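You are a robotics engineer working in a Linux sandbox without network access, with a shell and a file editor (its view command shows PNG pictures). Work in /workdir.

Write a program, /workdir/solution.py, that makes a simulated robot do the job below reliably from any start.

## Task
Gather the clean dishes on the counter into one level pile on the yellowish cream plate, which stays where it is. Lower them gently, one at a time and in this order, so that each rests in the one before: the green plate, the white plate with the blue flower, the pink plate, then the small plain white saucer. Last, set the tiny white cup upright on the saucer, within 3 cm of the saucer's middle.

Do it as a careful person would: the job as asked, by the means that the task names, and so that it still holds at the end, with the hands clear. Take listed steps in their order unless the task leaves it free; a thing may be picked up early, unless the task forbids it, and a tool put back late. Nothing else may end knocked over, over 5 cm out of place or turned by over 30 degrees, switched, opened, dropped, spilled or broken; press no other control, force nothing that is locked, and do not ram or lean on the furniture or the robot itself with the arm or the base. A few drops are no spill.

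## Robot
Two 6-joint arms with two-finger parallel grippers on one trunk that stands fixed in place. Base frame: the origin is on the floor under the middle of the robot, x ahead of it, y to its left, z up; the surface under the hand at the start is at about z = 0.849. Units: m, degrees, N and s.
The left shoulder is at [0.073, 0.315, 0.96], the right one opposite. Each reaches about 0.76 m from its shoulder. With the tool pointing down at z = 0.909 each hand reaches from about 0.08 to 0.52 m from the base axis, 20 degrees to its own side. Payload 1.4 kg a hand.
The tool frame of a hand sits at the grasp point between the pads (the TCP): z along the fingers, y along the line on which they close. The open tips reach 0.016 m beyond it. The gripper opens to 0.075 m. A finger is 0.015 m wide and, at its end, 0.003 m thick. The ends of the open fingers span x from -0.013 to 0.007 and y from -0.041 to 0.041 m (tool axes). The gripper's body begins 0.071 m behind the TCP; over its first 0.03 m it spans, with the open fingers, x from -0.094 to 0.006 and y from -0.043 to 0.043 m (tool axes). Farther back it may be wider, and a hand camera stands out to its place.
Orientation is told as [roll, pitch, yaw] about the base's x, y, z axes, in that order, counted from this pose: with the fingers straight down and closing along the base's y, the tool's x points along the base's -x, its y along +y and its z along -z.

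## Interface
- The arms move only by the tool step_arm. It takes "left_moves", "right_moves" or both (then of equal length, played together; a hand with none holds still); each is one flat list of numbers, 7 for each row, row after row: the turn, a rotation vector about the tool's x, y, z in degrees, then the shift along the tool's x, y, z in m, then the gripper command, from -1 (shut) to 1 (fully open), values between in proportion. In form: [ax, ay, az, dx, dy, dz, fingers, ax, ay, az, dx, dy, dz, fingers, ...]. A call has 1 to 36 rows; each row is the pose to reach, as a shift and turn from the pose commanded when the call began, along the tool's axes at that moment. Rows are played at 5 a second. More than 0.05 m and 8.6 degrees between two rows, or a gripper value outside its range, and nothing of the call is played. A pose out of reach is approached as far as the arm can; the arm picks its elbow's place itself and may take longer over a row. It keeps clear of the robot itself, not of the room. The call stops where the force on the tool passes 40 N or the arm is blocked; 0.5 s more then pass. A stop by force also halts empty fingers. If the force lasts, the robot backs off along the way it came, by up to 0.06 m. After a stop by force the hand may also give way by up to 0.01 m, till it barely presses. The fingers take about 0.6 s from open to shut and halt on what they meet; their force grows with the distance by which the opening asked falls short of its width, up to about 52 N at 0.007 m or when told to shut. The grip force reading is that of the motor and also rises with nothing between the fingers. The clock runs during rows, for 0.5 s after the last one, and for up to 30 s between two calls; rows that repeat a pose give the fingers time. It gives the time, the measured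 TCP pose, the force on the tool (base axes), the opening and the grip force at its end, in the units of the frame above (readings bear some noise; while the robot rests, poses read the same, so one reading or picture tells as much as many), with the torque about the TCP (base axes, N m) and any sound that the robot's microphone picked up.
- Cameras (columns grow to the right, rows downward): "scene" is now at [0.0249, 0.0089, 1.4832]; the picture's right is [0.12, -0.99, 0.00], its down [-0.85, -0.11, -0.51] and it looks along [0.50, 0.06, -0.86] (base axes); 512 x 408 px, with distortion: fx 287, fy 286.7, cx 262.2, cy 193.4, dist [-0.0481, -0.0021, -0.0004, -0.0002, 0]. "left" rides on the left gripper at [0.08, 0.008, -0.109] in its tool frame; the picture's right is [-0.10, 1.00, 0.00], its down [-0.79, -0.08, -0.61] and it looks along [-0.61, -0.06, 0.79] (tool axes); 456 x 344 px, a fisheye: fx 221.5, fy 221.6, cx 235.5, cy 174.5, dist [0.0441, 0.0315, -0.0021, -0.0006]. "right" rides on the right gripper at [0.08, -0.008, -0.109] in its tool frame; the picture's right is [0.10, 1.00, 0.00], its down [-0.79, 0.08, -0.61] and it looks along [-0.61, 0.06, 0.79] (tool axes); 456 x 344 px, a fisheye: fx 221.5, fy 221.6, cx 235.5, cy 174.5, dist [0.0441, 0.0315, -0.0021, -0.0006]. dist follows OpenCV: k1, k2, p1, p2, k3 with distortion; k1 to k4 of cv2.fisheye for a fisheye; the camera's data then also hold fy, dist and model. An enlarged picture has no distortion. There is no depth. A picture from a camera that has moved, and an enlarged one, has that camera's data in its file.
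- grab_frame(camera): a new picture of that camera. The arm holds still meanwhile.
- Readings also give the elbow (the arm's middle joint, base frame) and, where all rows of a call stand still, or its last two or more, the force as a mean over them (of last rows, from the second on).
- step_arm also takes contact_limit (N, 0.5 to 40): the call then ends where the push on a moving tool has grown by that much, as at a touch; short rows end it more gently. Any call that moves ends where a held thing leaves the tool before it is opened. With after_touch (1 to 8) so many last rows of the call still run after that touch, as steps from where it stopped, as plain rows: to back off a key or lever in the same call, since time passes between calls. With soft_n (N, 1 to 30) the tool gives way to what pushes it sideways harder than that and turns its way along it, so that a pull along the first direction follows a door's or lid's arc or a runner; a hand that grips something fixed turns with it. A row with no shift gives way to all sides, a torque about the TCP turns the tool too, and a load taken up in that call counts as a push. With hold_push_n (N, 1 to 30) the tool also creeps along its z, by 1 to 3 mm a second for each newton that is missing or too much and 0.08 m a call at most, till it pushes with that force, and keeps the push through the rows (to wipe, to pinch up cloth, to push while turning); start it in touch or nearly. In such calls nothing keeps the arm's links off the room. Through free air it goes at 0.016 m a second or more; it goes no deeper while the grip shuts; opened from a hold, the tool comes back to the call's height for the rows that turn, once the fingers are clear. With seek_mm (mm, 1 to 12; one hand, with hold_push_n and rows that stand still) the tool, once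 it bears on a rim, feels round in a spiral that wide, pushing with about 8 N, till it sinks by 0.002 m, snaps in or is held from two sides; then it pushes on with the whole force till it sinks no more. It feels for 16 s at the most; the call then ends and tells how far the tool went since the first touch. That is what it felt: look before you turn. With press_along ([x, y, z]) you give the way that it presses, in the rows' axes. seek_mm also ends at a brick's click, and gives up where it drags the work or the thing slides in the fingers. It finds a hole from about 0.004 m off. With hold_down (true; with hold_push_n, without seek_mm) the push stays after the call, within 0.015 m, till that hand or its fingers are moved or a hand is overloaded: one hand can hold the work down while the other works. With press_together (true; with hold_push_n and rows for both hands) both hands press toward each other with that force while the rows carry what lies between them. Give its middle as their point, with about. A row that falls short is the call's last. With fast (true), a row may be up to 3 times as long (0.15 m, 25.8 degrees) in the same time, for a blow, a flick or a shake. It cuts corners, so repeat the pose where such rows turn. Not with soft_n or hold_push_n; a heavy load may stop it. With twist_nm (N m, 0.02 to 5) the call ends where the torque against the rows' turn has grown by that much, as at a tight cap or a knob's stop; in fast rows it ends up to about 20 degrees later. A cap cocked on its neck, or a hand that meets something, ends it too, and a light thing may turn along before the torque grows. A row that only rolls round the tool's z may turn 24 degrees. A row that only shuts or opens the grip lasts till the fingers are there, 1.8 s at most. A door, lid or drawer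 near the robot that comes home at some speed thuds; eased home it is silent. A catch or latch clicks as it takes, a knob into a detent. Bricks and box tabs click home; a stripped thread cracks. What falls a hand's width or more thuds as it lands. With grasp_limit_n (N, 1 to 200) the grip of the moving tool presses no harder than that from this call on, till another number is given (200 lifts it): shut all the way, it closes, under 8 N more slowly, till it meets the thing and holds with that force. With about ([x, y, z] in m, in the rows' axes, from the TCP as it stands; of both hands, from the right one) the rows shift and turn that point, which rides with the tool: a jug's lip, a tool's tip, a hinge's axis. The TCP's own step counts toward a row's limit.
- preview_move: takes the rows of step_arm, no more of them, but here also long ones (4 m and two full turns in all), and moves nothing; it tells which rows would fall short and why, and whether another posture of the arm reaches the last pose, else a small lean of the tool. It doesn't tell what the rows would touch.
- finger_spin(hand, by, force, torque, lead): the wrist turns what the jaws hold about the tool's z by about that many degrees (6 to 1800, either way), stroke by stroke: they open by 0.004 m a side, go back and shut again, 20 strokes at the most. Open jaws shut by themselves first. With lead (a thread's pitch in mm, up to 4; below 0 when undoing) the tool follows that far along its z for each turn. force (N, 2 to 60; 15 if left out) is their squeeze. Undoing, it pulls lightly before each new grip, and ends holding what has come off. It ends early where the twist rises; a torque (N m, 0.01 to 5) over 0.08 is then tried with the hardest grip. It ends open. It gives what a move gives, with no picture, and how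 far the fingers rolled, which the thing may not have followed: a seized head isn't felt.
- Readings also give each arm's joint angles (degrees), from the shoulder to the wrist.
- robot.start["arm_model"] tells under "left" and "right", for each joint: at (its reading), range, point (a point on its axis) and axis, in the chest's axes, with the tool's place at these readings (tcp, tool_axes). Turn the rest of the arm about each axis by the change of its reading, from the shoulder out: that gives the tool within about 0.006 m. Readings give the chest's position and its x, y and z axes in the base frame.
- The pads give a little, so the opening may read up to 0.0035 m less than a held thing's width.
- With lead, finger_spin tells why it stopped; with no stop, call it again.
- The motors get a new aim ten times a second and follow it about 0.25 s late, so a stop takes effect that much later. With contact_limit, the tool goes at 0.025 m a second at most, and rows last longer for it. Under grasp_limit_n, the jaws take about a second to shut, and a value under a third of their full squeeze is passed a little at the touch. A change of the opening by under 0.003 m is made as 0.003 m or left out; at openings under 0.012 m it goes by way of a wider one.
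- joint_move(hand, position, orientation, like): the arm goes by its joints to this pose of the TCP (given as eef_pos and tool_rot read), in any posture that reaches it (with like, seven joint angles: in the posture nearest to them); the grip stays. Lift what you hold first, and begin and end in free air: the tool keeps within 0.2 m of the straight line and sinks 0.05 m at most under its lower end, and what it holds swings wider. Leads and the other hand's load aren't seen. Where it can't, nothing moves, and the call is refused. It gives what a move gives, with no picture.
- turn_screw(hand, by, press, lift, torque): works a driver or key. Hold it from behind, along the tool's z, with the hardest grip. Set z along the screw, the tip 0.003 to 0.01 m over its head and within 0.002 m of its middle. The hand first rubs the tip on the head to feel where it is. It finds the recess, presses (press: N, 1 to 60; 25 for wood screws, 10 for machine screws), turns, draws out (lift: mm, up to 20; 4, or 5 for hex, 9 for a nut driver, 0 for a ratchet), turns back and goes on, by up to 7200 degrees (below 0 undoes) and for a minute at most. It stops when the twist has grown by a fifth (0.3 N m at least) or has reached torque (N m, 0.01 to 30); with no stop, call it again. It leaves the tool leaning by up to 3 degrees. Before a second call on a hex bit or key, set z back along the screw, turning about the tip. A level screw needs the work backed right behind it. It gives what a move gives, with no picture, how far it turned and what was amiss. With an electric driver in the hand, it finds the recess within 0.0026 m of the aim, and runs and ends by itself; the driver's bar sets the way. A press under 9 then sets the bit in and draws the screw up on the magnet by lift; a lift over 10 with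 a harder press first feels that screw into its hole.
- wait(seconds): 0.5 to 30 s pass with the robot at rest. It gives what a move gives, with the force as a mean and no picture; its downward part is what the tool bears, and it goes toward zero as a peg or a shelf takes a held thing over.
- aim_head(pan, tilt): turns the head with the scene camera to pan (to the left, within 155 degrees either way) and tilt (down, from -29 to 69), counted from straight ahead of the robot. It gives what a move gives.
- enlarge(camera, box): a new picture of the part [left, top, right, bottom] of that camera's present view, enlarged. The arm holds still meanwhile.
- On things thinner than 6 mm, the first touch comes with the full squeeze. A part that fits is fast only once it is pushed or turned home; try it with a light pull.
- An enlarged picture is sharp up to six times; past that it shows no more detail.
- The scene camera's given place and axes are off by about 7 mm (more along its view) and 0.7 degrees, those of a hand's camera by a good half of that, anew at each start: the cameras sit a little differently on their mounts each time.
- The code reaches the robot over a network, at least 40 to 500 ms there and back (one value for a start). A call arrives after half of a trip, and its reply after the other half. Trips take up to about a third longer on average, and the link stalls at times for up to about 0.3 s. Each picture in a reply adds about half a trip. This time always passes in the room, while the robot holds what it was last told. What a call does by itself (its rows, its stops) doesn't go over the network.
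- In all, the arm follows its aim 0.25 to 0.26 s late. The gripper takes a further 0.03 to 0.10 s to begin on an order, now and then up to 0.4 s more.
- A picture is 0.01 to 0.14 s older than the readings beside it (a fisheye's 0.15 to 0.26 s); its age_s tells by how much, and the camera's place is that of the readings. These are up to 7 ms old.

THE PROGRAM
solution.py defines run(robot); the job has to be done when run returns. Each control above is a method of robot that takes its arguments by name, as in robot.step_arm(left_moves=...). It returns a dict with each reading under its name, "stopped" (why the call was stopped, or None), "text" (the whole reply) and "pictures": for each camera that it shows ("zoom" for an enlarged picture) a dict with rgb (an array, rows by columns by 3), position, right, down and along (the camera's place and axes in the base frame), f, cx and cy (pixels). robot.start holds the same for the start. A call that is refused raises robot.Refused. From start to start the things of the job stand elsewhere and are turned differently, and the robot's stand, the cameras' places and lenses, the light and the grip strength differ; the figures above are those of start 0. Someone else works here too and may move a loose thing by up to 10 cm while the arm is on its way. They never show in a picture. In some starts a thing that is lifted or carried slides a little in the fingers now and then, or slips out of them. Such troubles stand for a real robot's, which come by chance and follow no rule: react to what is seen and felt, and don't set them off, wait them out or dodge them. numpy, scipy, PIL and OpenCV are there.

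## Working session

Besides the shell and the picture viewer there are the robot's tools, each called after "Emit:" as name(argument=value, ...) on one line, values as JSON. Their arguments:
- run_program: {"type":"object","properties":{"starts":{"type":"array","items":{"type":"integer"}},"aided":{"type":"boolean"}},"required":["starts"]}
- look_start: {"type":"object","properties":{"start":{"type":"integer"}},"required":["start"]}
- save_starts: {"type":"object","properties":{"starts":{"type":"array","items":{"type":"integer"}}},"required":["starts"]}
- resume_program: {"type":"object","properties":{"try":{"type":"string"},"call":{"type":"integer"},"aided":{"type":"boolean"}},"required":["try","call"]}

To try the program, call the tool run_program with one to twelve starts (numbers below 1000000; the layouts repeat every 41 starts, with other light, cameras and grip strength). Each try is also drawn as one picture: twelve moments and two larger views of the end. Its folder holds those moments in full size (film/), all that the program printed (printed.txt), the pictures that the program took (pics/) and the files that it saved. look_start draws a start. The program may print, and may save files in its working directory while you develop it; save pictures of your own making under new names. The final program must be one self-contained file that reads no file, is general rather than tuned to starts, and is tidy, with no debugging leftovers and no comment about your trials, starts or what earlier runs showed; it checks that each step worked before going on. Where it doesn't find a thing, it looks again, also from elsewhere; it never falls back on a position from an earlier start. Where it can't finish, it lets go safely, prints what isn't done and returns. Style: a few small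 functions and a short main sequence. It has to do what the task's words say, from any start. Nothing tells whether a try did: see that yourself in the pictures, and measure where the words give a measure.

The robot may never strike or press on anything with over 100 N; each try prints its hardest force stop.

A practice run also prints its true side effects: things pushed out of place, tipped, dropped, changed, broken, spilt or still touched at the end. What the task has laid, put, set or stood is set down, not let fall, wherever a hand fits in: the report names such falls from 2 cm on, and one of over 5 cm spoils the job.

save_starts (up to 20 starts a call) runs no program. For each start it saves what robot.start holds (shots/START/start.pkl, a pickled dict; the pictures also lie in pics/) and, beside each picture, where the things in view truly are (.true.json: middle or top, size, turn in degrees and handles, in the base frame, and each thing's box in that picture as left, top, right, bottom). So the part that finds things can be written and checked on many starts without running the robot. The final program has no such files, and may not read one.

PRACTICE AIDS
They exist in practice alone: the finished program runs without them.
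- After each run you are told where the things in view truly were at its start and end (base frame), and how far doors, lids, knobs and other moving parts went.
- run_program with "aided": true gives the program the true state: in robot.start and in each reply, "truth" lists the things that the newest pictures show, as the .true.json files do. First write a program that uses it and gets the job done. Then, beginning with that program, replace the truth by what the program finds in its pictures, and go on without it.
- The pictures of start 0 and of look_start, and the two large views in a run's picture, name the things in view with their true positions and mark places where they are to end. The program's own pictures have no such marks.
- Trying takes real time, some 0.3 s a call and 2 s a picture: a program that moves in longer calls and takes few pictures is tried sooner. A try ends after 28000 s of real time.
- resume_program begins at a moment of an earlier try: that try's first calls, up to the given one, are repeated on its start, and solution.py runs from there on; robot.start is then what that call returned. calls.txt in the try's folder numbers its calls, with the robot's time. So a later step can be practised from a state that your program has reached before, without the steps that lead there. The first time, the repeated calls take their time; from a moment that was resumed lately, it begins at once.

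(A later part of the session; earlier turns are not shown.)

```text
truly, at the end (base frame, m): melamine plate middle [0.407, 0.194, 0.866], turned 141.0 degrees; melamine plate middle [0.411, 0.191, 0.861], turned -84.0 degrees; melamine plate middle [0.4, 0.199, 0.873], turned 159.0 degrees; melamine plate middle [0.397, 0.202, 0.879], turned 125.0 degrees; lime saucer middle [0.394, 0.205, 0.884], turned 20.0 degrees; custard cup middle [0.393, 0.208, 0.888], turned 149.0 degrees; water jug middle [0.461, -0.764, 0.934], turned 140.0 degrees; hot water pot switch middle [0.605, -0.542, 0.879], turned to -10.0 degrees (shut -10.0, open 10.0)
truly, parts that move: hot water pot switch turns from -10 (shut) to 10 (open) degrees: -10 at the start, -10 to -10 on the way, -10 at the end; hot water pot lid turns from 0 (shut) to 80 (open) degrees: -0 at the start, -0 to -0 on the way, -0 at the end; hot water pump plate slides from 0 (shut) to 22 (open) mm: -0 at the start, -0 to -0 on the way, -0 at the end
                                                                                                                                                                                                                                                                                                                                                                                                                                                                                                                                                                                                                                                                                                                                                                                                                                                                                                                                                                                                                                                                                                                                                                                                                                                                                                                                                                                                                          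                                                                                                                                                                                                                                                                                                                                                                                                                                                                                                                                                                                                                                                                                                                                                                                                                                                                                                                                                                                                                                                             
SUMMARY The cup: a dish is not where it was || Done: the dishes are piled and the cup stands on the saucer.

start 230: the program ran to its end; ended at 274 s after 259 calls; force stops 0; side effects: none; picture: runs/022_start230/film.png
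truly, at the start (base frame, m): melamine plate middle [0.421, 0.421, 0.861], turned -51.0 degrees; melamine plate middle [0.419, 0.161, 0.861], turned 178.0 degrees; melamine plate middle [0.381, -0.074, 0.861], turned -3.0 degrees; melamine plate middle [0.495, -0.33, 0.861], turned -82.0 degrees; lime saucer middle [0.682, 0.38, 0.861], turned -20.0 degrees; custard cup middle [0.608, 0.178, 0.861], turned -170.0 degrees; hot water pot switch middle [0.605, -0.542, 0.879], turned to -10.0 degrees (shut -10.0, open 10.0)
truly, at the end (base frame, m): melamine plate middle [0.42, 0.162, 0.866], turned -92.0 degrees; melamine plate middle [0.419, 0.161, 0.861], turned 178.0 degrees; melamine plate middle [0.422, 0.159, 0.872], turned -1.0 degrees; melamine plate middle [0.423, 0.159, 0.878], turned -50.0 degrees; lime saucer middle [0.425, 0.159, 0.883], turned -83.0 degrees; custard cup middle [0.424, 0.158, 0.886], turned -149.0 degrees; water jug middle [0.461, -0.764, 0.934], turned 140.0 degrees; hot water pot switch middle [0.605, -0.542, 0.879], turned to -10.0 degrees (shut -10.0, open 10.0)
truly, parts that move: hot water pot switch turns from -10 (shut) to 10 (open) degrees: -10 at the start, -10 to -10 on the way, -10 at the end; narrow cupboard door turns from 0 (shut) to 105 (open) degrees: 0 at the start, 0 to 0 on the way, 0 at the end; hot water pot lid turns from 0 (shut) to 80 (open) degrees: -0 at the start, -0 to -0 on the way, -0 at the end; hot water pump plate slides from 0 (shut) to 22 (open) mm: -0 at the start, -0 to -0 on the way, -0 at the end
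                                                                                                                                                                                                                                                                                                                                                                                                                                                                                                                                                                                                                                                                                                                                                                                                                                                                                                                                                                                                                                                                                                                                                                                                                                                                                                                                                                                                                                                                                                                                                                                                                                                                                                                                                                                                                                                                                                                                                                                                                                                                                                                                                                                                                                                                                                                                                                                                                                                                                                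                              
SUMMARY Done: the dishes are piled and the cup stands on the saucer.

start 231: the program ran to its end; ended at 280 s after 258 calls; force stops 0; side effects: none; picture: runs/022_start231/film.png
truly, at the start (base frame, m): melamine plate middle [0.458, 0.392, 0.861], turned -24.0 degrees; melamine plate middle [0.548, 0.12, 0.861], turned -178.0 degrees; melamine plate middle [0.554, -0.129, 0.861], turned -74.0 degrees; melamine plate middle [0.456, -0.394, 0.861], turned -103.0 degrees; lime saucer middle [0.712, 0.352, 0.861], turned 19.0 degrees; custard cup middle [0.748, 0.114, 0.861], turned 83.0 degrees; hot water pot switch middle [0.655, -0.542, 0.879], turned to -10.0 degrees (shut -10.0, open 10.0)
truly, at the end (base frame, m): melamine plate middle [0.547, 0.12, 0.866], turned -33.0 degrees; melamine plate middle [0.548, 0.12, 0.861], turned -178.0 degrees; melamine plate middle [0.549, 0.119, 0.871], turned -54.0 degrees; melamine plate middle [0.55, 0.122, 0.877], turned -82.0 degrees; lime saucer middle [0.551, 0.123, 0.882], turned -14.0 degrees; custard cup middle [0.554, 0.122, 0.885], turned 102.0 degrees; water jug middle [0.511, -0.764, 0.934], turned 140.0 degrees; hot water pot switch middle [0.655, -0.542, 0.879], turned to -10.0 degrees (shut -10.0, open 10.0)
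truly, parts that move: hot water pot switch turns from -10 (shut) to 10 (open) degrees: -10 at the start, -10 to -10 on the way, -10 at the end; narrow cupboard door turns from 0 (shut) to 105 (open) degrees: 0 at the start, 0 to 0 on the way, 0 at the end; hot water pot lid turns from 0 (shut) to 80 (open) degrees: -0 at the start, -0 to -0 on the way, -0 at the end; hot water pump plate slides from 0 (shut) to 22 (open) mm: -0 at the start, -0 to -0 on the way, -0 at the end
                                                                                                                                                                                                                                                                                                                                                                                                                                                                                                                                                                                                                                                                                                                                                                                                                                                                                                                                                                                                                                                                                                                                                                                                                                                                                                                                                                                                                                                                                                                                                                                                                                                                                                                                                                                                                                                                                                                                                                                             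                                                                                                                                                                                                                                                                                                                                                                                                                                                                                                                                 
SUMMARY Done: the dishes are piled and the cup stands on the saucer.

start 233: the program ran to its end; ended at 376 s after 299 calls; force stops 0; side effects: plate was pushed out of place; picture: runs/022_start233/film.png
truly, at the start (base frame, m): melamine plate middle [0.477, 0.373, 0.861], turned 12.0 degrees; melamine plate middle [0.404, 0.043, 0.861], turned -170.0 degrees; melamine plate middle [0.41, -0.193, 0.861], turned 87.0 degrees; melamine plate middle [0.433, -0.43, 0.861], turned -90.0 degrees; lime saucer middle [0.725, 0.175, 0.861], turned 63.0 degrees; custard cup middle [0.655, -0.122, 0.861], turned -112.0 degrees; drainer cover middle [0.589, 0.828, 1.071], turned to -0.0 degrees (shut 0.0, open 112.0)
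truly, at the end (base frame, m): melamine plate middle [0.37, 0.193, 0.866], turned -17.0 degrees; melamine plate middle [0.369, 0.193, 0.861], turned -155.0 degrees; melamine plate middle [0.369, 0.195, 0.871], turned 166.0 degrees; melamine plate middle [0.367, 0.196, 0.876], turned 13.0 degrees; lime saucer middle [0.368, 0.194, 0.881], turned 31.0 degrees; custard cup middle [0.369, 0.193, 0.884], turned -79.0 degrees; hot water pot switch middle [0.605, -0.642, 0.879], turned to -10.0 degrees (shut -10.0, open 10.0); water jug middle [0.461, -0.864, 0.934], turned 140.0 degrees; drainer cover middle [0.589, 0.828, 1.071], turned to -0.0 degrees (shut 0.0, open 112.0); hot water pot middle [0.68, -0.66, 0.974], turned -90.0 degrees
truly, parts that move: drainer cover turns from 0 (shut) to 112 (open) degrees: -0 at the start, -0 to -0 on the way, -0 at the end; hot water pot switch turns from -10 (shut) to 10 (open) degrees: -10 at the start, -10 to -10 on the way, -10 at the end; hot water pot lid turns from 0 (shut) to 80 (open) degrees: -0 at the start, -0 to -0 on the way, -0 at the end; hot water pump plate slides from 0 (shut) to 22 (open) mm: -0 at the start, -0 to -0 on the way, -0 at the end
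                                                                                                                                                                                                                                                                                                                                                                                                                                                                                                                                                                                                                                                                                                                                                                                                                                                                                                                                                                                                                                                                                                                                                                                                                                                                                                                                                                                                                                                                                                                                                                                                                                                                                                                                                                                                                                                                                                                                                                                                                                                                                                                                                                                                                                                                                                                                                                                                                                                                              
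SUMMARY The pink plate: the pile is not where it was || Done: the dishes are piled and the cup stands on the saucer.

start 235: the program ran to its end; ended at 221 s after 256 calls; force stops 0; side effects: none; picture: runs/022_start235/film.png
truly, at the start (base frame, m): melamine plate middle [0.543, 0.371, 0.861], turned 87.0 degrees; melamine plate middle [0.515, 0.143, 0.861], turned -172.0 degrees; melamine plate middle [0.512, -0.109, 0.861], turned 2.0 degrees; melamine plate middle [0.521, -0.344, 0.861], turned 91.0 degrees; lime saucer middle [0.838, 0.251, 0.861], turned 158.0 degrees; custard cup middle [0.674, -0.003, 0.861], turned -158.0 degrees; hot water pot switch middle [0.705, -0.542, 0.879], turned to -10.0 degrees (shut -10.0, open 10.0)
truly, at the end (base frame, m): melamine plate middle [0.515, 0.145, 0.866], turned 42.0 degrees; melamine plate middle [0.515, 0.143, 0.861], turned -172.0 degrees; melamine plate middle [0.512, 0.144, 0.871], turned 21.0 degrees; melamine plate middle [0.511, 0.144, 0.877], turned 117.0 degrees; lime saucer middle [0.513, 0.143, 0.882], turned 142.0 degrees; custard cup middle [0.517, 0.144, 0.885], turned -163.0 degrees; water jug middle [0.561, -0.764, 0.934], turned 140.0 degrees
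truly, parts that move: hot water pot switch turns from -10 (shut) to 10 (open) degrees: -10 at the start, -10 to -10 on the way, -10 at the end
                                                                                                                                                                                                                                                                                                                                                                                                                                                                                                                                                                                                                                                                                                                                                                                                                                                                                                                                                                                                                                                                                                                                                                                                                                                                                                                                                                                                                                                                                                                                                                                                                                                                                                                                                                                                                                                                                                                                                                                                                                                                                                                                                                                                                                                                                                                                               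                                                                                                                                                                               
SUMMARY Done: the dishes are piled and the cup stands on the saucer.

start 236: the program ran to its end; ended at 238 s after 258 calls; force stops 0; side effects: none; picture: runs/022_start236/film.png
truly, at the start (base frame, m): melamine plate middle [0.395, 0.496, 0.861], turned -97.0 degrees; melamine plate middle [0.392, 0.151, 0.861], turned 76.0 degrees; melamine plate middle [0.46, -0.1, 0.861], turned 0.0 degrees; melamine plate middle [0.469, -0.315, 0.861], turned 94.0 degrees; lime saucer middle [0.655, 0.378, 0.861], turned 9.0 degrees; custard cup middle [0.742, 0.166, 0.861], turned 5.0 degrees; hot water pot switch middle [0.605, -0.542, 0.879], turned to -10.0 degrees (shut -10.0, open 10.0)
truly, at the end (base frame, m): melamine plate middle [0.392, 0.153, 0.866], turned -154.0 degrees; melamine plate middle [0.392, 0.151, 0.861], turned 75.0 degrees; melamine plate middle [0.392, 0.152, 0.872], turned 50.0 degrees; melamine plate middle [0.391, 0.154, 0.877], turned 119.0 degrees; lime saucer middle [0.39, 0.152, 0.882], turned -53.0 degrees; custard cup middle [0.391, 0.149, 0.885], turned 1.0 degrees; water jug middle [0.461, -0.764, 0.934], turned 140.0 degrees; hot water pot switch middle [0.605, -0.542, 0.879], turned to -10.0 degrees (shut -10.0, open 10.0); hot water pot middle [0.68, -0.56, 0.974], turned -90.0 degrees
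truly, parts that move: hot water pot switch turns from -10 (shut) to 10 (open) degrees: -10 at the start, -10 to -10 on the way, -10 at the end; hot water pot lid turns from 0 (shut) to 80 (open) degrees: -0 at the start, -0 to -0 on the way, -0 at the end; hot water pump plate slides from 0 (shut) to 22 (open) mm: -0 at the start, -0 to -0 on the way, -0 at the end
                                                                                                                                                                                                                                                                                                                                                                                                                                                                                                                                                                                                                                                                                                                                                                                                                                                                                                                                                                                                                                                                                                                                                                                                                                                                                                                                                                                                                                                                                                                                                                                                                                                                                                                                                                                                                                                                                                                                                                                                                                                                                                              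                                                                                                                                                                                                                                                                                                                                                                                                                
SUMMARY Done: the dishes are piled and the cup stands on the saucer.

start 241: the program ran to its end; ended at 260 s after 258 calls; force stops 0; side effects: none; picture: runs/022_start241/film.png
truly, at the start (base frame, m): melamine plate middle [0.455, 0.397, 0.861], turned 112.0 degrees; melamine plate middle [0.414, 0.101, 0.861], turned -163.0 degrees; melamine plate middle [0.508, -0.187, 0.861], turned -163.0 degrees; melamine plate middle [0.417, -0.464, 0.861], turned 104.0 degrees; lime saucer middle [0.679, 0.167, 0.861], turned -179.0 degrees; custard cup middle [0.641, 0.007, 0.861], turned -123.0 degrees; hot water pot switch middle [0.605, -0.642, 0.879], turned to -10.0 degrees (shut -10.0, open 10.0); drainer cover middle [0.589, 0.828, 1.071], turned to -0.0 degrees (shut 0.0, open 112.0)
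truly, at the end (base frame, m): melamine plate middle [0.414, 0.105, 0.866], turned 74.0 degrees; melamine plate middle [0.414, 0.101, 0.861], turned -163.0 degrees; melamine plate middle [0.413, 0.105, 0.871], turned -107.0 degrees; melamine plate middle [0.41, 0.103, 0.876], turned 145.0 degrees; lime saucer middle [0.412, 0.103, 0.881], turned 153.0 degrees; custard cup middle [0.417, 0.1, 0.885], turned -135.0 degrees; hot water pot switch middle [0.605, -0.642, 0.879], turned to -10.0 degrees (shut -10.0, open 10.0); water jug middle [0.461, -0.864, 0.934], turned 140.0 degrees; drainer cover middle [0.589, 0.828, 1.071], turned to -0.0 degrees (shut 0.0, open 112.0)
truly, parts that move: hot water pot switch turns from -10 (shut) to 10 (open) degrees: -10 at the start, -10 to -10 on the way, -10 at the end; drainer cover turns from 0 (shut) to 112 (open) degrees: -0 at the start, -0 to -0 on the way, -0 at the end; hot water pot lid turns from 0 (shut) to 80 (open) degrees: -0 at the start, -0 to -0 on the way, -0 at the end; hot water pump plate slides from 0 (shut) to 22 (open) mm: -0 at the start, -0 to -0 on the way, -0 at the end
                                                                                                                                                                                                                                                                                                                                                                                                                                                                                                                                                                                                                                                                                                                                                                                                                                                                                                                                                                                                                                                                                                                                                                                                                                                                                    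                                                                                                                                                                                                                                                                                                                                                                                                                                                                                                                                                                                                                                                                                                                                                                                                                                                                                                                                                                                                                                                                                                                                                                                                                                          
SUMMARY Done: the dishes are piled and the cup stands on the saucer.
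```

```bash
cd /workdir; grep -v "^ *$" runs/022_start229/printed.txt | grep -n "" | sed -n '8,135p' | cut -c1-170
```

```text
8:   #5 find r24 S at [690.3  22.9 869.8] n [ 0.8 -0. ] d [ 3.3 -1.1 -2.2] seen 0.90 x1  T: 
9:scene mount [-0.  -0.  -1.5] turn [-0.07 -0.31  0.  ] tints [[0.1, -0.23], [-0.1, -0.23], [0.06, -0.09], [0.3, -0.01], [0.05, -0.13], [0.06, -0.07]]
10:stack   [call 13, t 8]
11:   #6 find r97 S at [489.1 -87.3 870.2] n [-0.2 -0.1] d [-0.   0.1  0.2] seen 0.94 x1 dt 0.006  T: 
12:   #7 find r97 S at [ 431.  -413.1  871.2] n [ 0.  -0.4] d [0.  0.1 0.1] seen 0.82 x1 dt 0.012  T: 
13:   #8 find r72 S at [762.4 322.1 874.3] n [0.3 0.2] d [ 0.1  0.1 -0.1] seen 1.00 x1 dt 0.025  T: 
14:   #9 find r24 S at [693.5  22.3 873.6] n [0.5 0. ] d [ 0.9  0.2 -0.8] seen 0.93 x1 dt 0.013  T: 
15:shortfall green plate cream plate  [call 21, t 8]
16:   #10 find r97 S at [495.9 510.3 871.3] n [0.  0.2] d [ 0.7  0.6 -0.6] seen 0.76 x1 dt 0.010  T: 
17:   #11 find r97 S at [478.4 151.7 870. ] n [-0.2  0.1] d [0.  0.  0.1] seen 0.94 x1 dt 0.006  T: 
18:    SHIFT [ -17.5 -358.5   -0. ]
19:plan green plate  [call 25, t 8]
20:    ('left', Pinch(way=15, pitch=27, side=-1), Pinch(way=-35, pitch=23, side=-1))
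21:pick green plate  [call 26, t 8]
22:      left at [340.  470.1 943.1] err [0.9 1.8 4.5] pitch 26.9 w 0.0296 F [ 0. -0.  3.]
23:   #12 find r97 H at [506.5 497.8 844.4] n [2.7 2.9] d [ 10.6 -12.4 -27. ] seen 0.84 x5  T: 
24:      left at [369.6 463.1 870.7] err [-1.8  0.5 -4.1] pitch 30.6 w 0.0296 F [-1. -0.  3.]
25:   #13 find r97 H at [510.6 502.2 842.7] n [3.2 2.9] d [ 4.   4.4 -1.6] seen 0.73 x1  T: 
26:      left at [379.7 465.  870.4] err [-1.  -2.  -0.9] pitch 30.4 w 0.0296 F [-1. -0.  3.]
27:   #14 find r97 H at [506.6 500.7 843.3] n [2.7 2.4] d [-0.1  0.9 -0.8] seen 0.80 x1  T: 
28:      left at [389.  470.  867.6] err [-0.4  0.1  0.3] pitch 30.4 w 0.0296 F [-3. -2.  3.]
29:      left at [396.6 472.  863.9] err [-1.  -0.  -0.4] pitch 30.5 w 0.0296 F [-2. -1.  2.]
30:      left at [411.1 476.  860.5] err [1.3 0.9 0.6] pitch 30.4 w 0.0296 F [-3. -0.  3.]
31:      left at [420.1 479.1 857.2] err [-1.3  1.   1.5] pitch 30.0 w 0.0296 F [-2. -1.  2.]
32:      fingers 0.000 -> 0.0031 at [421.1 479.1 857.5] [call 41]
33:carry   [call 41, t 30]
34:      left at [419.8 478.  909.8] err [-1.3 -1.1 -2. ] pitch 30.7 w 0.0031 F [-0. -0. -3.]
35:      left at [402.3 205.1 912.9] err [ 0.7 -0.4  1.1] pitch 28.6 w 0.0031 F [-3. -0. -0.]
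36:   #15 peep r97 S at [478.4 151.7 870. ] n [-0.2  0.1] d [0. 0. 0.] seen 0.99   T: 
37:lower_dish green plate  [call 47, t 39]
38:   #16 find r97 S at [474.3 158.2 929. ] n [-0.2  2.1] d [-4.1  6.5  4. ] seen 0.74 x1 dt 0.001  T: 
39:      left at [405.  199.4 900.9] err [-0.6 -0.4 -0. ] pitch 35.9 w 0.0031 F [-3.  1. -1.]
40:   #17 find r97 S at [478.4 153.3 905.2] n [ 5.2 -3.2] d [ 0.8  2.3 -0.8] seen 0.86 x1 dt 0.016  T: 
41:      left at [405.4 197.8 885.9] err [ 0.4 -0.1 -0.6] pitch 35.8 w 0.0031 F [0. 1. 1.]
42:   #18 find r97 S at [478.9 151.4 890.9] n [ 4.9 -3.5] d [ 0.2 -0.1  0.4] seen 0.82 x1 dt 0.015  T: 
43:      left at [405.4 197.9 879. ] err [ 0.5 -0.2 -0.1] pitch 35.4 w 0.0031 F [ 1.  0. -1.]
44:      fingers 0.040 -> 0.0402 at [393.4 207.6 907.6] [call 57]
45:   #19 find r97 S at [489.2 -87.4 870. ] n [-0.2 -0.1] d [ 0.2 -0.1 -0.2] seen 0.95 x1 dt 0.005  T: 
46:   #20 find r97 S at [ 431.  -413.1  871.1] n [ 0.1 -0.4] d [ 0.  -0.1 -0.1] seen 0.77 x1 dt 0.010  T: 
47:   #21 find r72 S at [763.4 322.8 873.5] n [0.2 0.2] d [ 1.   0.6 -0.8] seen 1.00 x1 dt 0.026  T: 
48:   #22 find r24 S at [693.3  22.3 873.7] n [0.5 0. ] d [-0.1 -0.   0.1] seen 0.92 x1 dt 0.011  T: 
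49:shortfall green plate cream plate  [call 68, t 54]
50:   #23 find r97 S at [478.4 150.2 873.4] n [-1.  -0.2] d [-0.  -1.6 -1.6] seen 0.83 x1 dt 0.013  T: 
51:    SHIFT [-3.4 -0.7  0. ]
52:stack   [call 70, t 54]
53:   #24 find r97 S at [ 430.9 -413.   871.2] n [ 0.1 -0.4] d [-0.   0.1  0.2] seen 0.84 x1 dt 0.010  T: 
54:   #25 find r72 S at [763.3 322.7 873.6] n [0.2 0.2] d [-0.1 -0.   0.1] seen 1.00 x1 dt 0.027  T: 
55:   #26 find r24 S at [693.5  22.3 873.6] n [ 0.5 -0. ] d [ 0.2  0.  -0.2] seen 0.92 x1 dt 0.012  T: 
56:shortfall white plate green plate  [call 76, t 54]
57:   #27 find r97 S at [489.2 -87.4 870. ] n [-0.2 -0.1] d [-0.   0.   0.1] seen 0.95 x1 dt 0.004  T: 
58:   #28 find r97 S at [476.6 149.1 875.7] n [-0.1 -0.2] d [-1.7 -1.   2.3] seen 0.79 x1 dt 0.011  T: 
59:    SHIFT [-12.6 236.5   0. ]
60:plan white plate  [call 80, t 54]
61:    ('left', Pinch(way=-25, pitch=27, side=-1), Pinch(way=-35, pitch=23, side=-1))
62:pick white plate  [call 81, t 54]
63:      left at [345.6 -23.3 942.8] err [ 3.6 -4.6  5.9] pitch 26.1 w 0.0304 F [0. 1. 2.]
64:   #29 find r97 H at [489.8 -79.7 839.4] n [ 2.1 -2.7] d [  0.6   7.7 -30.6] seen 0.84 x5  T: 
65:      left at [358.8 -19.5 865.5] err [-4.   1.7 -3.6] pitch 30.8 w 0.0304 F [-2.  0.  2.]
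66:   #30 find r97 H at [498.2 -82.7 837.9] n [ 3.9 -2.9] d [ 8.4 -3.  -1.5] seen 0.78 x1  T: 
67:      left at [372.2 -26.8 865.8] err [-0.9  0.6 -0.4] pitch 29.9 w 0.0304 F [-1.  1.  3.]
68:   #31 find r97 H at [498.7 -82.8 838.9] n [ 3.9 -2.8] d [ 7.2 -0.9 -0.9] seen 0.85 x1  T: 
69:      left at [384.6 -33.3 866.8] err [ 1.2 -1.6  3.1] pitch 29.5 w 0.0304 F [-3.  2.  1.]
70:      left at [389.8 -33.4 858.4] err [-1.4  1.8 -2.4] pitch 30.4 w 0.0304 F [-3.  2.  2.]
71:      left at [403.8 -41.7 859.4] err [ 1.1 -1.2  3. ] pitch 29.7 w 0.0304 F [-2.  2.  2.]
72:      left at [412.8 -46.1 853.9] err [-0.7 -0.7  1.6] pitch 29.8 w 0.0300 F [-4.  2.  4.]
73:      fingers 0.000 -> 0.0023 at [412.7 -45.1 852.5] [call 96]
74:carry   [call 96, t 76]
75:      left at [411.  -45.  914.7] err [-1.7  0.1 -1.6] pitch 30.9 w 0.0023 F [ 2. -0. -3.]
76:      left at [399.6 202.  916.3] err [-0.3 -0.9 -0. ] pitch 28.9 w 0.0023 F [ 1. -1. -4.]
77:   #32 peep r97 S at [476.6 149.1 875.7] n [-0.1 -0.2] d [0. 0. 0.] seen 0.97   T: 
78:lower_dish white plate  [call 102, t 85]
79:   #33 find r97 S at [469.7 149.1 931. ] n [-4.  -2.7] d [-6.9 -0.   0.3] seen 0.89 x1 dt 0.000  T: 
80:      left at [404.6 201.7 908.8] err [-0.1  0.1  0.1] pitch 36.8 w 0.0023 F [-3.  0. -0.]
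81:   #34 find r97 S at [476.3 150.6 909.8] n [ 5.2 -3.5] d [-0.3  1.3 -1.5] seen 0.94 x1 dt 0.013  T: 
82:      left at [406.6 200.3 895.2] err [ 1.6  0.  -0.1] pitch 36.5 w 0.0023 F [ 2.  0. -0.]
83:   #35 find r97 S at [478.3 149.3 896.8] n [ 4.7 -3.7] d [0.1 0.3 0.2] seen 0.91 x1 dt 0.012  T: 
84:      left at [405.1 200.  889.4] err [ 0.2 -0.1  1.3] pitch 36.5 w 0.0023 F [0. 0. 1.]
85:      fingers 0.040 -> 0.0398 at [394.4 212.8 916.8] [call 111]
86:   #36 find r97 S at [ 431.1 -413.1  871. ] n [ 0.1 -0.4] d [ 0.1 -0.1 -0.2] seen 0.80 x1 dt 0.010  T: 
87:   #37 find r72 S at [763.3 322.7 873.6] n [0.2 0.2] d [ 0.  0. -0.] seen 1.00 x1 dt 0.026  T: 
88:   #38 find r24 S at [693.3  22.3 873.7] n [0.5 0. ] d [-0.2 -0.   0.2] seen 0.94 x1 dt 0.012  T: 
89:shortfall white plate green plate  [call 120, t 99]
90:   #39 find r97 S at [476.8 150.8 881.3] n [0.4 0.2] d [0.1 1.7 0.6] seen 0.94 x1 dt 0.006  T: 
91:    SHIFT [1.4 0.8 0. ]
92:stack   [call 122, t 99]
93:   #40 find r72 S at [763.4 322.8 873.5] n [0.2 0.2] d [ 0.1  0.1 -0.1] seen 1.00 x1 dt 0.025  T: 
94:   #41 find r24 S at [693.4  22.3 873.6] n [ 0.4 -0. ] d [ 0.1  0.  -0.1] seen 0.93 x1 dt 0.012  T: 
95:shortfall pink plate white plate  [call 126, t 99]
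96:   #42 find r97 S at [ 430.9 -413.   871.2] n [ 0.  -0.4] d [-0.1  0.1  0.2] seen 0.79 x1 dt 0.011  T: 
97:   #43 find r97 S at [476.7 150.8 881.3] n [0.4 0.2] d [-0. -0.  0.] seen 0.94 x1 dt 0.005  T: 
98:    SHIFT [ 45.8 563.8   0. ]
99:plan pink plate  [call 130, t 99]
100:    ('right', Pinch(way=5, pitch=27, side=1), Pinch(way=40, pitch=23, side=1))
101:pick pink plate  [call 131, t 99]
102:      right at [ 269.3 -428.   941.6] err [ 0.1 -0.7  3.3] pitch 26.9 w 0.0296 F [-1.  0.  2.]
103:   #44 find r97 H at [ 428.4 -412.7  860.8] n [ 1.3 -2.6] d [ -2.5   0.3 -10.4] seen 0.81 x1  T: 
104:      right at [ 288.8 -426.5  886.9] err [ 0.5 -0.4  1.2] pitch 27.2 w 0.0296 F [-2. -1.  4.]
105:   #45 find r97 H at [ 424.  -417.1  861.6] n [ 1.9 -2.7] d [-4.4 -4.4  0.8] seen 0.84 x1  T: 
106:      right at [ 295.1 -428.5  881. ] err [-0.9  1.6 -1.8] pitch 28.2 w 0.0296 F [-1.  0.  1.]
107:   #46 find r97 H at [ 423.9 -417.6  862.3] n [ 1.9 -2.7] d [-2.7  0.1  1.5] seen 0.84 x1  T: 
108:      right at [ 304.1 -428.   880.4] err [-0.9  1.6 -0.3] pitch 28.1 w 0.0296 F [-2.  1.  1.]
109:      right at [ 314.9 -429.9  878.6] err [ 1.3 -1.2  0.5] pitch 28.1 w 0.0296 F [-1. -0. -0.]
110:      right at [ 326.2 -429.2  875. ] err [-0.1 -1.8  0.9] pitch 27.9 w 0.0296 F [-3. -0.  2.]
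111:      right at [ 337.6 -424.4  869.3] err [-0.7  1.8 -1.1] pitch 28.2 w 0.0296 F [-2.  1.  1.]
112:      fingers 0.000 -> 0.0023 at [ 337.2 -425.7  867.5] [call 144]
113:carry   [call 144, t 118]
114:      right at [ 336.5 -426.6  934.4] err [-0.7 -0.9 -1.4] pitch 29.4 w 0.0023 F [-0.  3. -3.]
115:      right at [405.6  91.5 936.7] err [0.6 0.9 0.9] pitch 28.7 w 0.0027 F [-2. -2.  0.]
116:   #47 peep r97 S at [476.7 150.8 881.3] n [0.4 0.2] d [0. 0. 0.] seen 0.94   T: 
117:lower_dish pink plate  [call 150, t 130]
118:   #48 find r97 S at [473.  154.4 931.5] n [-1.2  1.5] d [-3.8  3.7 -4.7] seen 0.85 x1 dt 0.011  T: 
119:      right at [410.6  88.5 932.9] err [0.5 0.  1.1] pitch 34.4 w 0.0027 F [-2. -1. -1.]
120:   #49 find r97 S at [477.1 150.9 920.2] n [5.1 4.2] d [-0.1  0.   1.5] seen 0.82 x1 dt 0.018  T: 
121:      right at [411.1  89.3 913.8] err [ 1.   1.  -0.1] pitch 33.5 w 0.0027 F [0. 1. 1.]
122:   #50 find r97 S at [478.4 151.4 902.2] n [4.4 3.5] d [ 0.6 -0.4 -0.4] seen 0.86 x1 dt 0.016  T: 
123:      right at [409.2  88.4 906.7] err [-0.3 -0.4 -0.8] pitch 33.8 w 0.0027 F [0. 0. 1.]
124:      fingers 0.040 -> 0.0398 at [400.   79.1 937.6] [call 159]
125:   #51 find r72 S at [763.3 322.8 873.6] n [0.2 0.2] d [-0.1 -0.   0. ] seen 1.00 x1 dt 0.025  T: 
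126:   #52 find r24 S at [693.5  22.3 873.6] n [ 0.5 -0. ] d [ 0.1  0.  -0.1] seen 0.93 x1 dt 0.013  T: 
127:shortfall pink plate white plate  [call 166, t 145]
128:   #53 find r97 S at [479.  149.4 884.2] n [-1.5  0.3] d [ 2.3 -1.4 -2.1] seen 0.86 x1 dt 0.007  T: 
129:    SHIFT [-5.1  1.2  0. ]
130:stack   [call 168, t 145]
131:   #54 find r24 S at [693.3  22.3 873.8] n [ 0.5 -0. ] d [-0.2 -0.   0.2] seen 0.93 x1 dt 0.012  T: 
132:shortfall saucer pink plate  [call 170, t 145]
133:   #55 find r72 S at [763.3 322.7 873.6] n [0.3 0.2] d [-0.1 -0.1  0.1] seen 1.00 x1 dt 0.026  T: 
134:   #56 find r97 S at [478.8 149.4 884.4] n [-1.5  0.5] d [-0.3 -0.   0.2] seen 0.85 x1 dt 0.006  T: 
135:    SHIFT [-284.5 -173.3    0. ]
```

```bash
cd /workdir && grep -v "^ *$" runs/022_start233/printed.txt | grep -n "" | sed -n '82,160p' | cut -c1-170
```

```text
82:      right at [338.1 -10.7 936.9] err [ 0.1  0.3 -0.9] pitch 26.3 w 0.0026 F [-0. -0.  1.]
83:   #35 find r97 S at [403.8  44.7 895.1] n [3.1 4.8] d [-0.4  0.   0.7] seen 0.88 x1 dt 0.011  T: 
84:      right at [339.4  -9.4 932.5] err [0.7 1.8 2.5] pitch 25.8 w 0.0026 F [ 1.  1. -0.]
85:      fingers 0.040 -> 0.0400 at [330.5 -15.9 966.9] [call 109]
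86:   #36 find r97 S at [ 428.8 -431.6  870.7] n [ 0.3 -0.3] d [ 0.2 -0.2 -0.4] seen 0.74 x1 dt 0.004  T: 
87:   #37 find r72 S at [721.9 171.  874.9] n [0.4 0. ] d [-0.2 -0.   0.2] seen 0.99 x1 dt 0.021  T: 
88:   #38 find r24 S at [ 652.9 -125.4  872. ] n [-0.1 -0.2] d [-0.6  0.1  0.6] seen 0.89 x1 dt 0.024  T: 
89:shortfall white plate green plate  [call 118, t 132]
90:   #39 find r97 S at [402.2  41.2 881. ] n [ 0.3 -0. ] d [-1.9 -2.9  2.3] seen 0.91 x1 dt 0.009  T: 
91:    SHIFT [ 1.1 -0.2  0. ]
92:stack   [call 120, t 132]
93:   #40 find r72 S at [722.  171.1 874.8] n [0.3 0. ] d [ 0.1  0.  -0.1] seen 1.00 x1 dt 0.023  T: 
94:   #41 find r24 S at [ 652.8 -125.4  872.1] n [-0.1 -0.1] d [-0.1  0.   0.1] seen 0.89 x1 dt 0.027  T: 
95:shortfall pink plate white plate  [call 124, t 132]
96:   #42 find r97 S at [ 428.7 -431.6  870.8] n [ 0.2 -0.3] d [-0.1  0.1  0.1] seen 0.75 x1 dt 0.003  T: 
97:   #43 find r97 S at [402.2  41.2 881.1] n [ 0.4 -0. ] d [-0.  -0.   0.1] seen 0.94 x1 dt 0.010  T: 
98:    SHIFT [-26.5 472.8   0. ]
99:plan pink plate  [call 128, t 132]
100:    ('right', Pinch(way=5, pitch=27, side=1), Pinch(way=35, pitch=23, side=1))
101:pick pink plate  [call 129, t 132]
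102:      right at [ 269.9 -448.2  944.1] err [ 2.9 -2.5  5.8] pitch 26.2 w 0.0300 F [-1. -3.  1.]
103:   #44 find r97 H at [ 412.3 -445.7  872.6] n [-1.7  8. ] d [-16.4 -14.2   1.8] seen 0.80 x1  T: 
104:      right at [ 271.7 -454.   896.2] err [0.6 1.1 4. ] pitch 25.0 w 0.0300 F [-1. -0.  2.]
105:   #45 find r97 H at [ 403.3 -442.8  874.7] n [-0.8  7.5] d [-9.   3.   2.1] seen 0.83 x1  T: 
106:      right at [ 277.7 -452.   887.6] err [-1.3  1.7 -2.5] pitch 25.7 w 0.0300 F [-0.  2. -0.]
107:   #46 find r97 H at [ 406.7 -443.7  876.9] n [-0.8  6.7] d [-3.9  1.2  3.8] seen 0.79 x1  T: 
108:      right at [ 287.7 -451.9  889.6] err [-0.6  1.2 -1.1] pitch 25.5 w 0.0300 F [-1.  3.  0.]
109:      right at [ 296.5 -451.8  886.5] err [-0.5  0.9 -1.9] pitch 25.8 w 0.0300 F [-1.  3.  1.]
110:      right at [ 309.7 -451.2  885.2] err [-0.2  0.9  0.2] pitch 26.2 w 0.0300 F [-2.  3.  0.]
111:      right at [ 321.7 -453.8  885.3] err [-0.4 -2.3  3.6] pitch 24.8 w 0.0300 F [-4.  3.  4.]
112:      fingers 0.000 -> 0.0026 at [ 322.3 -452.8  883.6] [call 142]
113:carry   [call 142, t 160]
114:      right at [ 322.2 -452.   945.2] err [-0.1  0.8 -1. ] pitch 25.5 w 0.0026 F [ 0.  1. -3.]
115:      right at [322.6 -10.8 943.6] err [-2.9  1.7 -2.6] pitch 29.8 w 0.0026 F [-3. -3.  0.]
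116:   #47 peep r97 S at [402.2  41.2 881.1] n [ 0.4 -0. ] d [0. 0. 0.] seen 0.63   T: 
117:back_off   [call 148, t 172]
118:carry   [call 148, t 172]
119:      right at [322.7 -10.4 962.9] err [ 0.1  0.4 -0.7] pitch 29.8 w 0.0026 F [ 3.  1. -5.]
120:      right at [ 322.3 -453.5  942.1] err [ 0.  -0.7 -1.5] pitch 24.9 w 0.0026 F [ 1.  1. -4.]
121:      right at [ 322.6 -454.4  885. ] err [ 0.3 -0.9  1.4] pitch 25.0 w 0.0026 F [-0. -3.  0.]
122:      fingers 0.021 -> 0.0204 at [ 322.8 -454.4  885.3] [call 156]
123:The pink plate: the pile is not where it was
124:   #48 find r72 S at [721.9 171.  874.9] n [0.4 0. ] d [-0.1 -0.   0.1] seen 1.00 x1 dt 0.022  T: 
125:   #49 find r24 S at [ 653.  -125.5  871.9] n [-0.1 -0.1] d [ 0.2 -0.1 -0.2] seen 0.88 x1 dt 0.024  T: 
126:shortfall pink plate white plate  [call 164, t 198]
127:   #50 find r97 S at [ 430.7 -430.6  870.6] n [ 0.2 -0.3] d [ 2.   1.  -0.2] seen 0.74 x1 dt 0.005  T: 
128:   #51 find r97 S NONE near [402.  41. 881.] best 0.20 x25 dt 0.113  T: 
129:   #52 find r97 S NONE near [ 429. -429.  871.] best 0.89 x9 dt 0.258  T: 
130:   #53 find r97 S at [364.5 201.  883.1] n [ 1.4 -3.4] d [-7.5 -6.  11.6] seen 0.97 x1 dt 0.008  T: 
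131:    SHIFT [-66.2 631.6   0. ]
132:plan pink plate  [call 170, t 198]
133:    ('right', Pinch(way=-40, pitch=27, side=-1), Pinch(way=60, pitch=23, side=-1))
134:pick pink plate  [call 171, t 198]
135:      right at [ 312.8 -323.2  946.8] err [6.4 3.  8.5] pitch 26.3 w 0.0303 F [-0.  1.  2.]
136:   #54 find r97 H at [ 421.3 -419.8  891. ] n [-6.5 -3.3] d [-9.4 10.8 20.4] seen 0.90 x1  T: 
137:      right at [ 310.6 -332.   908.5] err [-0.4 -1.8  2.5] pitch 23.6 w 0.0303 F [-2.  2.  3.]
138:   #55 find r97 H at [ 416.9 -423.5  892.3] n [-6.4 -3.3] d [-4.4 -3.7  1.4] seen 0.78 x1  T: 
139:      right at [ 316.8 -339.9  904.7] err [0.2 0.8 0.1] pitch 23.8 w 0.0303 F [-0.  0.  2.]
140:   #56 find r97 H at [ 413.1 -425.1  896. ] n [-6.2 -2.3] d [-6.2 -0.8  4.2] seen 0.77 x1  T: 
141:      right at [ 323.1 -350.7  904.3] err [ 0.3 -1.6 -1.2] pitch 23.8 w 0.0303 F [-1.  1.  2.]
142:      right at [ 325.7 -355.3  900.7] err [-4.  -0.8 -2.8] pitch 24.3 w 0.0303 F [-2. -0.  1.]
143:      right at [ 339.1 -362.   900.6] err [-0.8  0.6  0.2] pitch 24.1 w 0.0303 F [-4. -1.  1.]
144:      right at [ 349.5 -369.6  897.1] err [-0.1  0.6 -0.5] pitch 24.1 w 0.0303 F [-2. -0.  1.]
145:      fingers 0.000 -> 0.0026 at [ 350.5 -369.5  897.1] [call 184]
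146:carry   [call 184, t 223]
147:      right at [ 350.2 -368.5  959.5] err [-0.3  1.  -1.9] pitch 24.4 w 0.0026 F [-1. -1. -2.]
148:      right at [316.5 121.  959.5] err [-1.2  1.1 -1.9] pitch 29.5 w 0.0026 F [-2. -2. -1.]
149:   #57 peep r97 S at [364.5 201.  883.1] n [ 1.4 -3.4] d [0. 0. 0.] seen 0.99   T: 
150:lower_dish pink plate  [call 190, t 236]
151:   #58 find r97 S at [375.7 179.9 908.1] n [6.1 7.3] d [ 11.1 -21.2 -29.9] seen 0.70 x25 dt 0.026  T: 
152:      right at [304.2 139.4 964.6] err [ 1.3 -0.8 -0.3] pitch 26.1 w 0.0026 F [-0. -4. -0.]
153:   #59 find r97 S at [366.4 199.3 918.3] n [3.4 5.6] d [ 0.6 -1.  -0.4] seen 0.77 x1 dt 0.019  T: 
154:      right at [301.  140.9 948.1] err [-1.1  0.1 -1.4] pitch 25.2 w 0.0026 F [0. 1. 1.]
155:   #60 find r97 S at [364.1 201.  902.5] n [2.1 4.8] d [ 0.2 -0.1 -0.7] seen 0.82 x1 dt 0.019  T: 
156:      right at [301.7 141.8 945.6] err [-0.5  0.4  1.5] pitch 25.4 w 0.0026 F [-2. -4. -1.]
157:      fingers 0.040 -> 0.0396 at [296.8 135.9 975.3] [call 200]
158:   #61 find r72 S at [722.1 171.1 874.6] n [0.3 0. ] d [ 0.3  0.1 -0.2] seen 0.99 x1 dt 0.020  T: 
159:   #62 find r24 S at [ 653.  -125.5  871.9] n [-0.1 -0.2] d [-0.  0.  0.] seen 0.89 x1 dt 0.027  T: 
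160:shortfall pink plate white plate  [call 206, t 255]
```

```bash
cd /workdir && grep -v "^ *$" runs/022_start229/printed.txt | grep -n "" | sed -n '135,240p' | cut -c1-170
```

```text
135:    SHIFT [-284.5 -173.3    0. ]
136:plan saucer  [call 174, t 145]
137:    ('left', Pinch(way=5, pitch=33, side=-1), Pinch(way=-10, pitch=30, side=-1))
138:pick saucer  [call 175, t 145]
139:      left at [640.8 312.7 950.6] err [ 7.8  1.4 10.9] pitch 31.7 w 0.0300 F [0. 0. 2.]
140:   #57 find r72 H at [765.  316.2 842.1] n [4.5 0.6] d [  1.7  -6.6 -31.5] seen 0.94 x5  T: 
141:      left at [649.9 305.5 870.5] err [-3.  -0.9 -4.9] pitch 37.9 w 0.0300 F [-2.  0.  0.]
142:   #58 find r72 H at [771.9 318.4 842. ] n [4.5 0.5] d [ 6.9  2.2 -0.1] seen 0.80 x1  T: 
143:      left at [666.1 307.  875.8] err [ 1.7 -0.3  2.6] pitch 37.1 w 0.0300 F [-6. -0.  1.]
144:   #59 find r72 H at [769.9 318.5 843.8] n [4.5 0.7] d [ 2.5  2.2 -0.3] seen 0.88 x1  T: 
145:      left at [673.4 308.2 869.7] err [-0.6 -1.1 -0.1] pitch 37.6 w 0.0300 F [-5. -1.  1.]
146:      left at [682.2 309.1 866.3] err [ 0.1 -0.9  0.3] pitch 37.4 w 0.0300 F [-6. -1.  0.]
147:      left at [693.5 311.6 861.3] err [-0.4  0.6  0.7] pitch 37.7 w 0.0300 F [-4.  0.  2.]
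148:      left at [705.1 311.8 855.9] err [ 0.3 -0.2  0.3] pitch 37.6 w 0.0300 F [-10.  -0.   2.]
149:      fingers 0.000 -> 0.0023 at [705.3 311.8 856.4] [call 191]
150:carry   [call 191, t 165]
151:      left at [702.8 312.  918.5] err [-2.5  0.2 -3.2] pitch 38.5 w 0.0023 F [ 2. -0. -4.]
152:      left at [409.6 162.1 923.2] err [0.1 0.5 1.5] pitch 34.8 w 0.0023 F [-1.  1. -4.]
153:   #60 peep r97 S at [478.8 149.4 884.4] n [-1.5  0.5] d [0. 0. 0.] seen 1.00   T: 
154:lower_dish saucer  [call 197, t 176]
155:   #61 find r72 S at [477.9 152.1 938.4] n [-0.7  0.9] d [-0.9  2.7 -1. ] seen 0.93 x1 dt 0.018  T: 
156:      left at [410.4 159.1 909.4] err [ 1.  -0.7  1.1] pitch 40.4 w 0.0023 F [-2.  1. -2.]
157:   #62 find r72 S at [479.7 149.7 916.6] n [ 4.7 -0.6] d [-0.1  1.  -1.2] seen 0.93 x1 dt 0.018  T: 
158:      left at [409.9 158.1 894.8] err [ 0.5 -0.7  0.3] pitch 40.7 w 0.0023 F [-0.  0.  0.]
159:   #63 find r72 S at [478.5 147.3 902.3] n [ 5.1 -0.7] d [-0.7 -1.3  0.6] seen 0.95 x1 dt 0.018  T: 
160:      left at [410.7 159.6 888. ] err [ 0.5 -0.6  1.2] pitch 40.3 w 0.0023 F [-0.  0.  3.]
161:      fingers 0.040 -> 0.0406 at [394.2 162.7 915.1] [call 207]
162:   #64 find r24 S at [693.3  22.3 873.7] n [0.5 0. ] d [ 0. -0. -0.] seen 0.93 x1 dt 0.011  T: 
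163:shortfall saucer pink plate  [call 212, t 192]
164:   #65 find r72 S at [480.8 147.9 892.3] n [-0.1  0.9] d [ 2.  -1.5  2.8] seen 0.96 x1 dt 0.016  T: 
165:   #66 find r97 S at [477.2 149.1 885.8] n [-0.8  0.9] d [-1.6 -0.3  1.4] seen 0.85 x3 dt 0.056  T: 
166:    SHIFT [-3.6  1.2 -0. ]
167:stack   [call 216, t 192]
168:shortfall cup saucer  [call 216, t 192]
169:   #67 find r24 S at [693.4  22.3 873.7] n [0.5 0. ] d [ 0.1  0.  -0.1] seen 0.93 x1 dt 0.012  T: 
170:   #68 find r72 S at [480.8 147.9 892.1] n [-0.2  0.9] d [ 0.   0.  -0.1] seen 0.96 x1 dt 0.017  T: 
171:    SHIFT [-212.6  125.6    0. ]
172:plan cup  [call 220, t 192]
173:    ('left', Pinch(way=-15, pitch=48, side=-1), Pinch(way=-15, pitch=57, side=-1))
174:pick cup  [call 221, t 192]
175:      left at [620.4  41.  935.2] err [ 2.2 -1.4 -0.4] pitch 48.2 w 0.0265 F [-0.  1.  2.]
176:   #69 find r24 H at [691.6  24.4 850. ] n [ 4.2 -1. ] d [ -1.8   2.1 -23.7] seen 0.94 x9  T: 
177:      left at [637.8  36.2 886.7] err [-1.5 -2.3 -4.1] pitch 52.5 w 0.0265 F [-6.  2. -1.]
178:   #70 find r24 H at [696.4  26.5 852. ] n [ 4.9 -0.7] d [4.8 2.2 2. ] seen 0.89 x1  T: 
179:      left at [648.8  38.9 886.5] err [0.5 0.4 0.2] pitch 51.8 w 0.0265 F [ 2. -1.  0.]
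180:   #71 find r24 H at [696.7  26.6 853. ] n [ 4.9 -0.6] d [ 2.   0.6 -0.4] seen 0.88 x1  T: 
181:      left at [654.1  37.1 878.2] err [-1.  -0.1 -0.7] pitch 52.5 w 0.0265 F [-8.  3. -1.]
182:      left at [661.2  35.6 873. ] err [ 0.8 -0.1  1.2] pitch 52.4 w 0.0265 F [-9.  3. -0.]
183:      left at [664.4  34.6 863.5] err [-2.   0.5 -0.3] pitch 52.7 w 0.0265 F [-6.  1.  1.]
184:      left at [673.6  31.6 859.6] err [ 2.6 -1.3  2. ] pitch 51.6 w 0.0265 F [-2. -0.  1.]
185:      fingers 0.000 -> 0.0047 at [673.7  32.  859.4] [call 237]
186:carry   [call 237, t 212]
187:      left at [673.   32.9 939.4] err [-0.7  0.9  5.7] pitch 50.0 w 0.0043 F [-3.  1.  1.]
188:      left at [458.5 154.2 938.7] err [ 3.3 -0.5  5. ] pitch 56.3 w 0.0043 F [ 3. -2. -0.]
189:lower_cup   [call 242, t 221]
190:   #72 find r24 H at [484.2 151.5 934.5] n [-4.4  4.9] d [3.4 3.6 1.2] seen 0.75 x6  T: 
191:   #73 find r72 H NONE near [481. 148. 878.] best 0.26 x25  T: 
192:back_off   [call 245, t 221]
193:carry   [call 245, t 221]
194:      left at [459.2 154.2 960.5] err [0.7 0.  1.8] pitch 56.1 w 0.0043 F [-0.  0. -2.]
195:      left at [673.5  31.5 922.8] err [-0.2 -0.5  3.4] pitch 51.0 w 0.0043 F [ 5. -1. -2.]
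196:      left at [677.5  30.  865.4] err [ 4.  -1.5  6. ] pitch 49.9 w 0.0043 F [-5.  2.  0.]
197:      fingers 0.022 -> 0.0222 at [678.1  29.1 865.6] [call 253]
198:The cup: a dish is not where it was
199:shortfall cup saucer  [call 257, t 245]
200:   #74 find r24 S at [697.6  22.6 874.5] n [ 0.6 -0. ] d [4.3 0.3 0.8] seen 0.96 x1 dt 0.011  T: 
201:   #75 find r72 S NONE near [481. 148. 892.] best 0.19 x49 dt 0.031  T: 
202:   #76 find r72 S at [395.1 206.3 894.5] n [ 4.7 -3.5] d [-12.9  -9.7  21. ] seen 0.98 x1 dt 0.016  T: 
203:    SHIFT [-302.5  183.7    0. ]
204:plan cup  [call 262, t 245]
205:    ('left', Pinch(way=-25, pitch=42, side=1), Pinch(way=-25, pitch=57, side=1))
206:pick cup  [call 263, t 245]
207:      left at [627.   53.5 939.1] err [ 0.5 -2.3  2.4] pitch 42.4 w 0.0261 F [ 0. -0.  2.]
208:   #77 find r24 H at [700.3  26.8 849.8] n [ 3.4 -2. ] d [  2.7   4.2 -24.7] seen 0.96 x8  T: 
209:      left at [645.2  52.6 881.6] err [-1.8  1.2 -5.7] pitch 46.3 w 0.0261 F [-5.  2. -0.]
210:   #78 find r24 H at [704.1  24.  850.9] n [ 4.  -1.9] d [ 3.7 -2.8  1.1] seen 0.92 x1  T: 
211:      left at [656.2  46.2 884.2] err [ 0.2 -1.   1.5] pitch 45.7 w 0.0261 F [-12.   5.  -0.]
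212:   #79 find r24 H at [704.4  24.3 851.9] n [ 4.  -1.8] d [ 1.4 -1.2 -0.5] seen 0.93 x1  T: 
213:      left at [663.1  44.6 876. ] err [-0.   0.6  0.1] pitch 45.8 w 0.0261 F [-7.  3. -0.]
214:      left at [669.   41.5 869.5] err [0.2 0.1 0.1] pitch 46.1 w 0.0261 F [-5.  2.  1.]
215:      left at [676.4  37.8 862.4] err [ 1.2 -0.6  0.3] pitch 46.1 w 0.0261 F [-7.  4.  1.]
216:      left at [679.5  36.1 858.1] err [-0.7 -0.1  1.6] pitch 46.0 w 0.0261 F [-7.  3.  1.]
217:      fingers 0.000 -> 0.0043 at [680.1  36.  858.9] [call 279]
218:carry   [call 279, t 264]
219:      left at [680.6  36.4 943.4] err [0.5 0.4 8.8] pitch 44.8 w 0.0043 F [ 0. -1. -2.]
220:      left at [369.5 218.3 934.1] err [-1.6  0.8 -0.5] pitch 57.3 w 0.0043 F [ 2. -1.  0.]
221:lower_cup   [call 284, t 275]
222:   #80 find r24 H at [391.8 202.  928.5] n [-6.5 -2.3] d [-3.3 -4.3 -5.8] seen 0.78 x1  T: 
223:   #81 find r72 H at [394.1 209.2 876.7] n [ 8.8 -5.4] d [-1.   2.8 -2.6] seen 0.79 x1  T: 
224:      left at [378.  222.4 909.8] err [ 0.9 -0.2  0.3] pitch 72.3 w 0.0043 F [-2.  1. -2.]
225:   #82 find r24 H at [398.5 207.2 897.5] n [ 8.6 -5.6] d [ 0.2  0.1 -0. ] seen 0.77 x1  T: 
226:   #83 find r72 H at [393.1 208.9 881.3] n [ 9.1 -4.7] d [-0.9 -0.2  4.6] seen 0.79 x1  T: 
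227:      left at [374.5 223.7 896.4] err [ 1.3 -0.3 -0.1] pitch 71.9 w 0.0043 F [1. 0. 1.]
228:      fingers 0.020 -> 0.0203 at [374.4 223.4 895.3] [call 295]
229:shortfall cup saucer  [call 299, t 291]
230:   #84 find r24 S at [396.5 209.1 896.6] n [ 4.4 -3.5] d [ 1.4  2.8 -2.9] seen 0.90 x1 dt 0.011  T: 
231:   #85 find r72 S at [396.3 205.8 894.1] n [ 4.4 -3.4] d [ 1.2 -0.6 -0.4] seen 0.96 x1 dt 0.017  T: 
232:    SHIFT [-0.2 -3.4 -0. ]
233:Done: the dishes are piled and the cup stands on the saucer.
234:SUMMARY The cup: a dish is not where it was || Done: the dishes are piled and the cup stands on the saucer.
```

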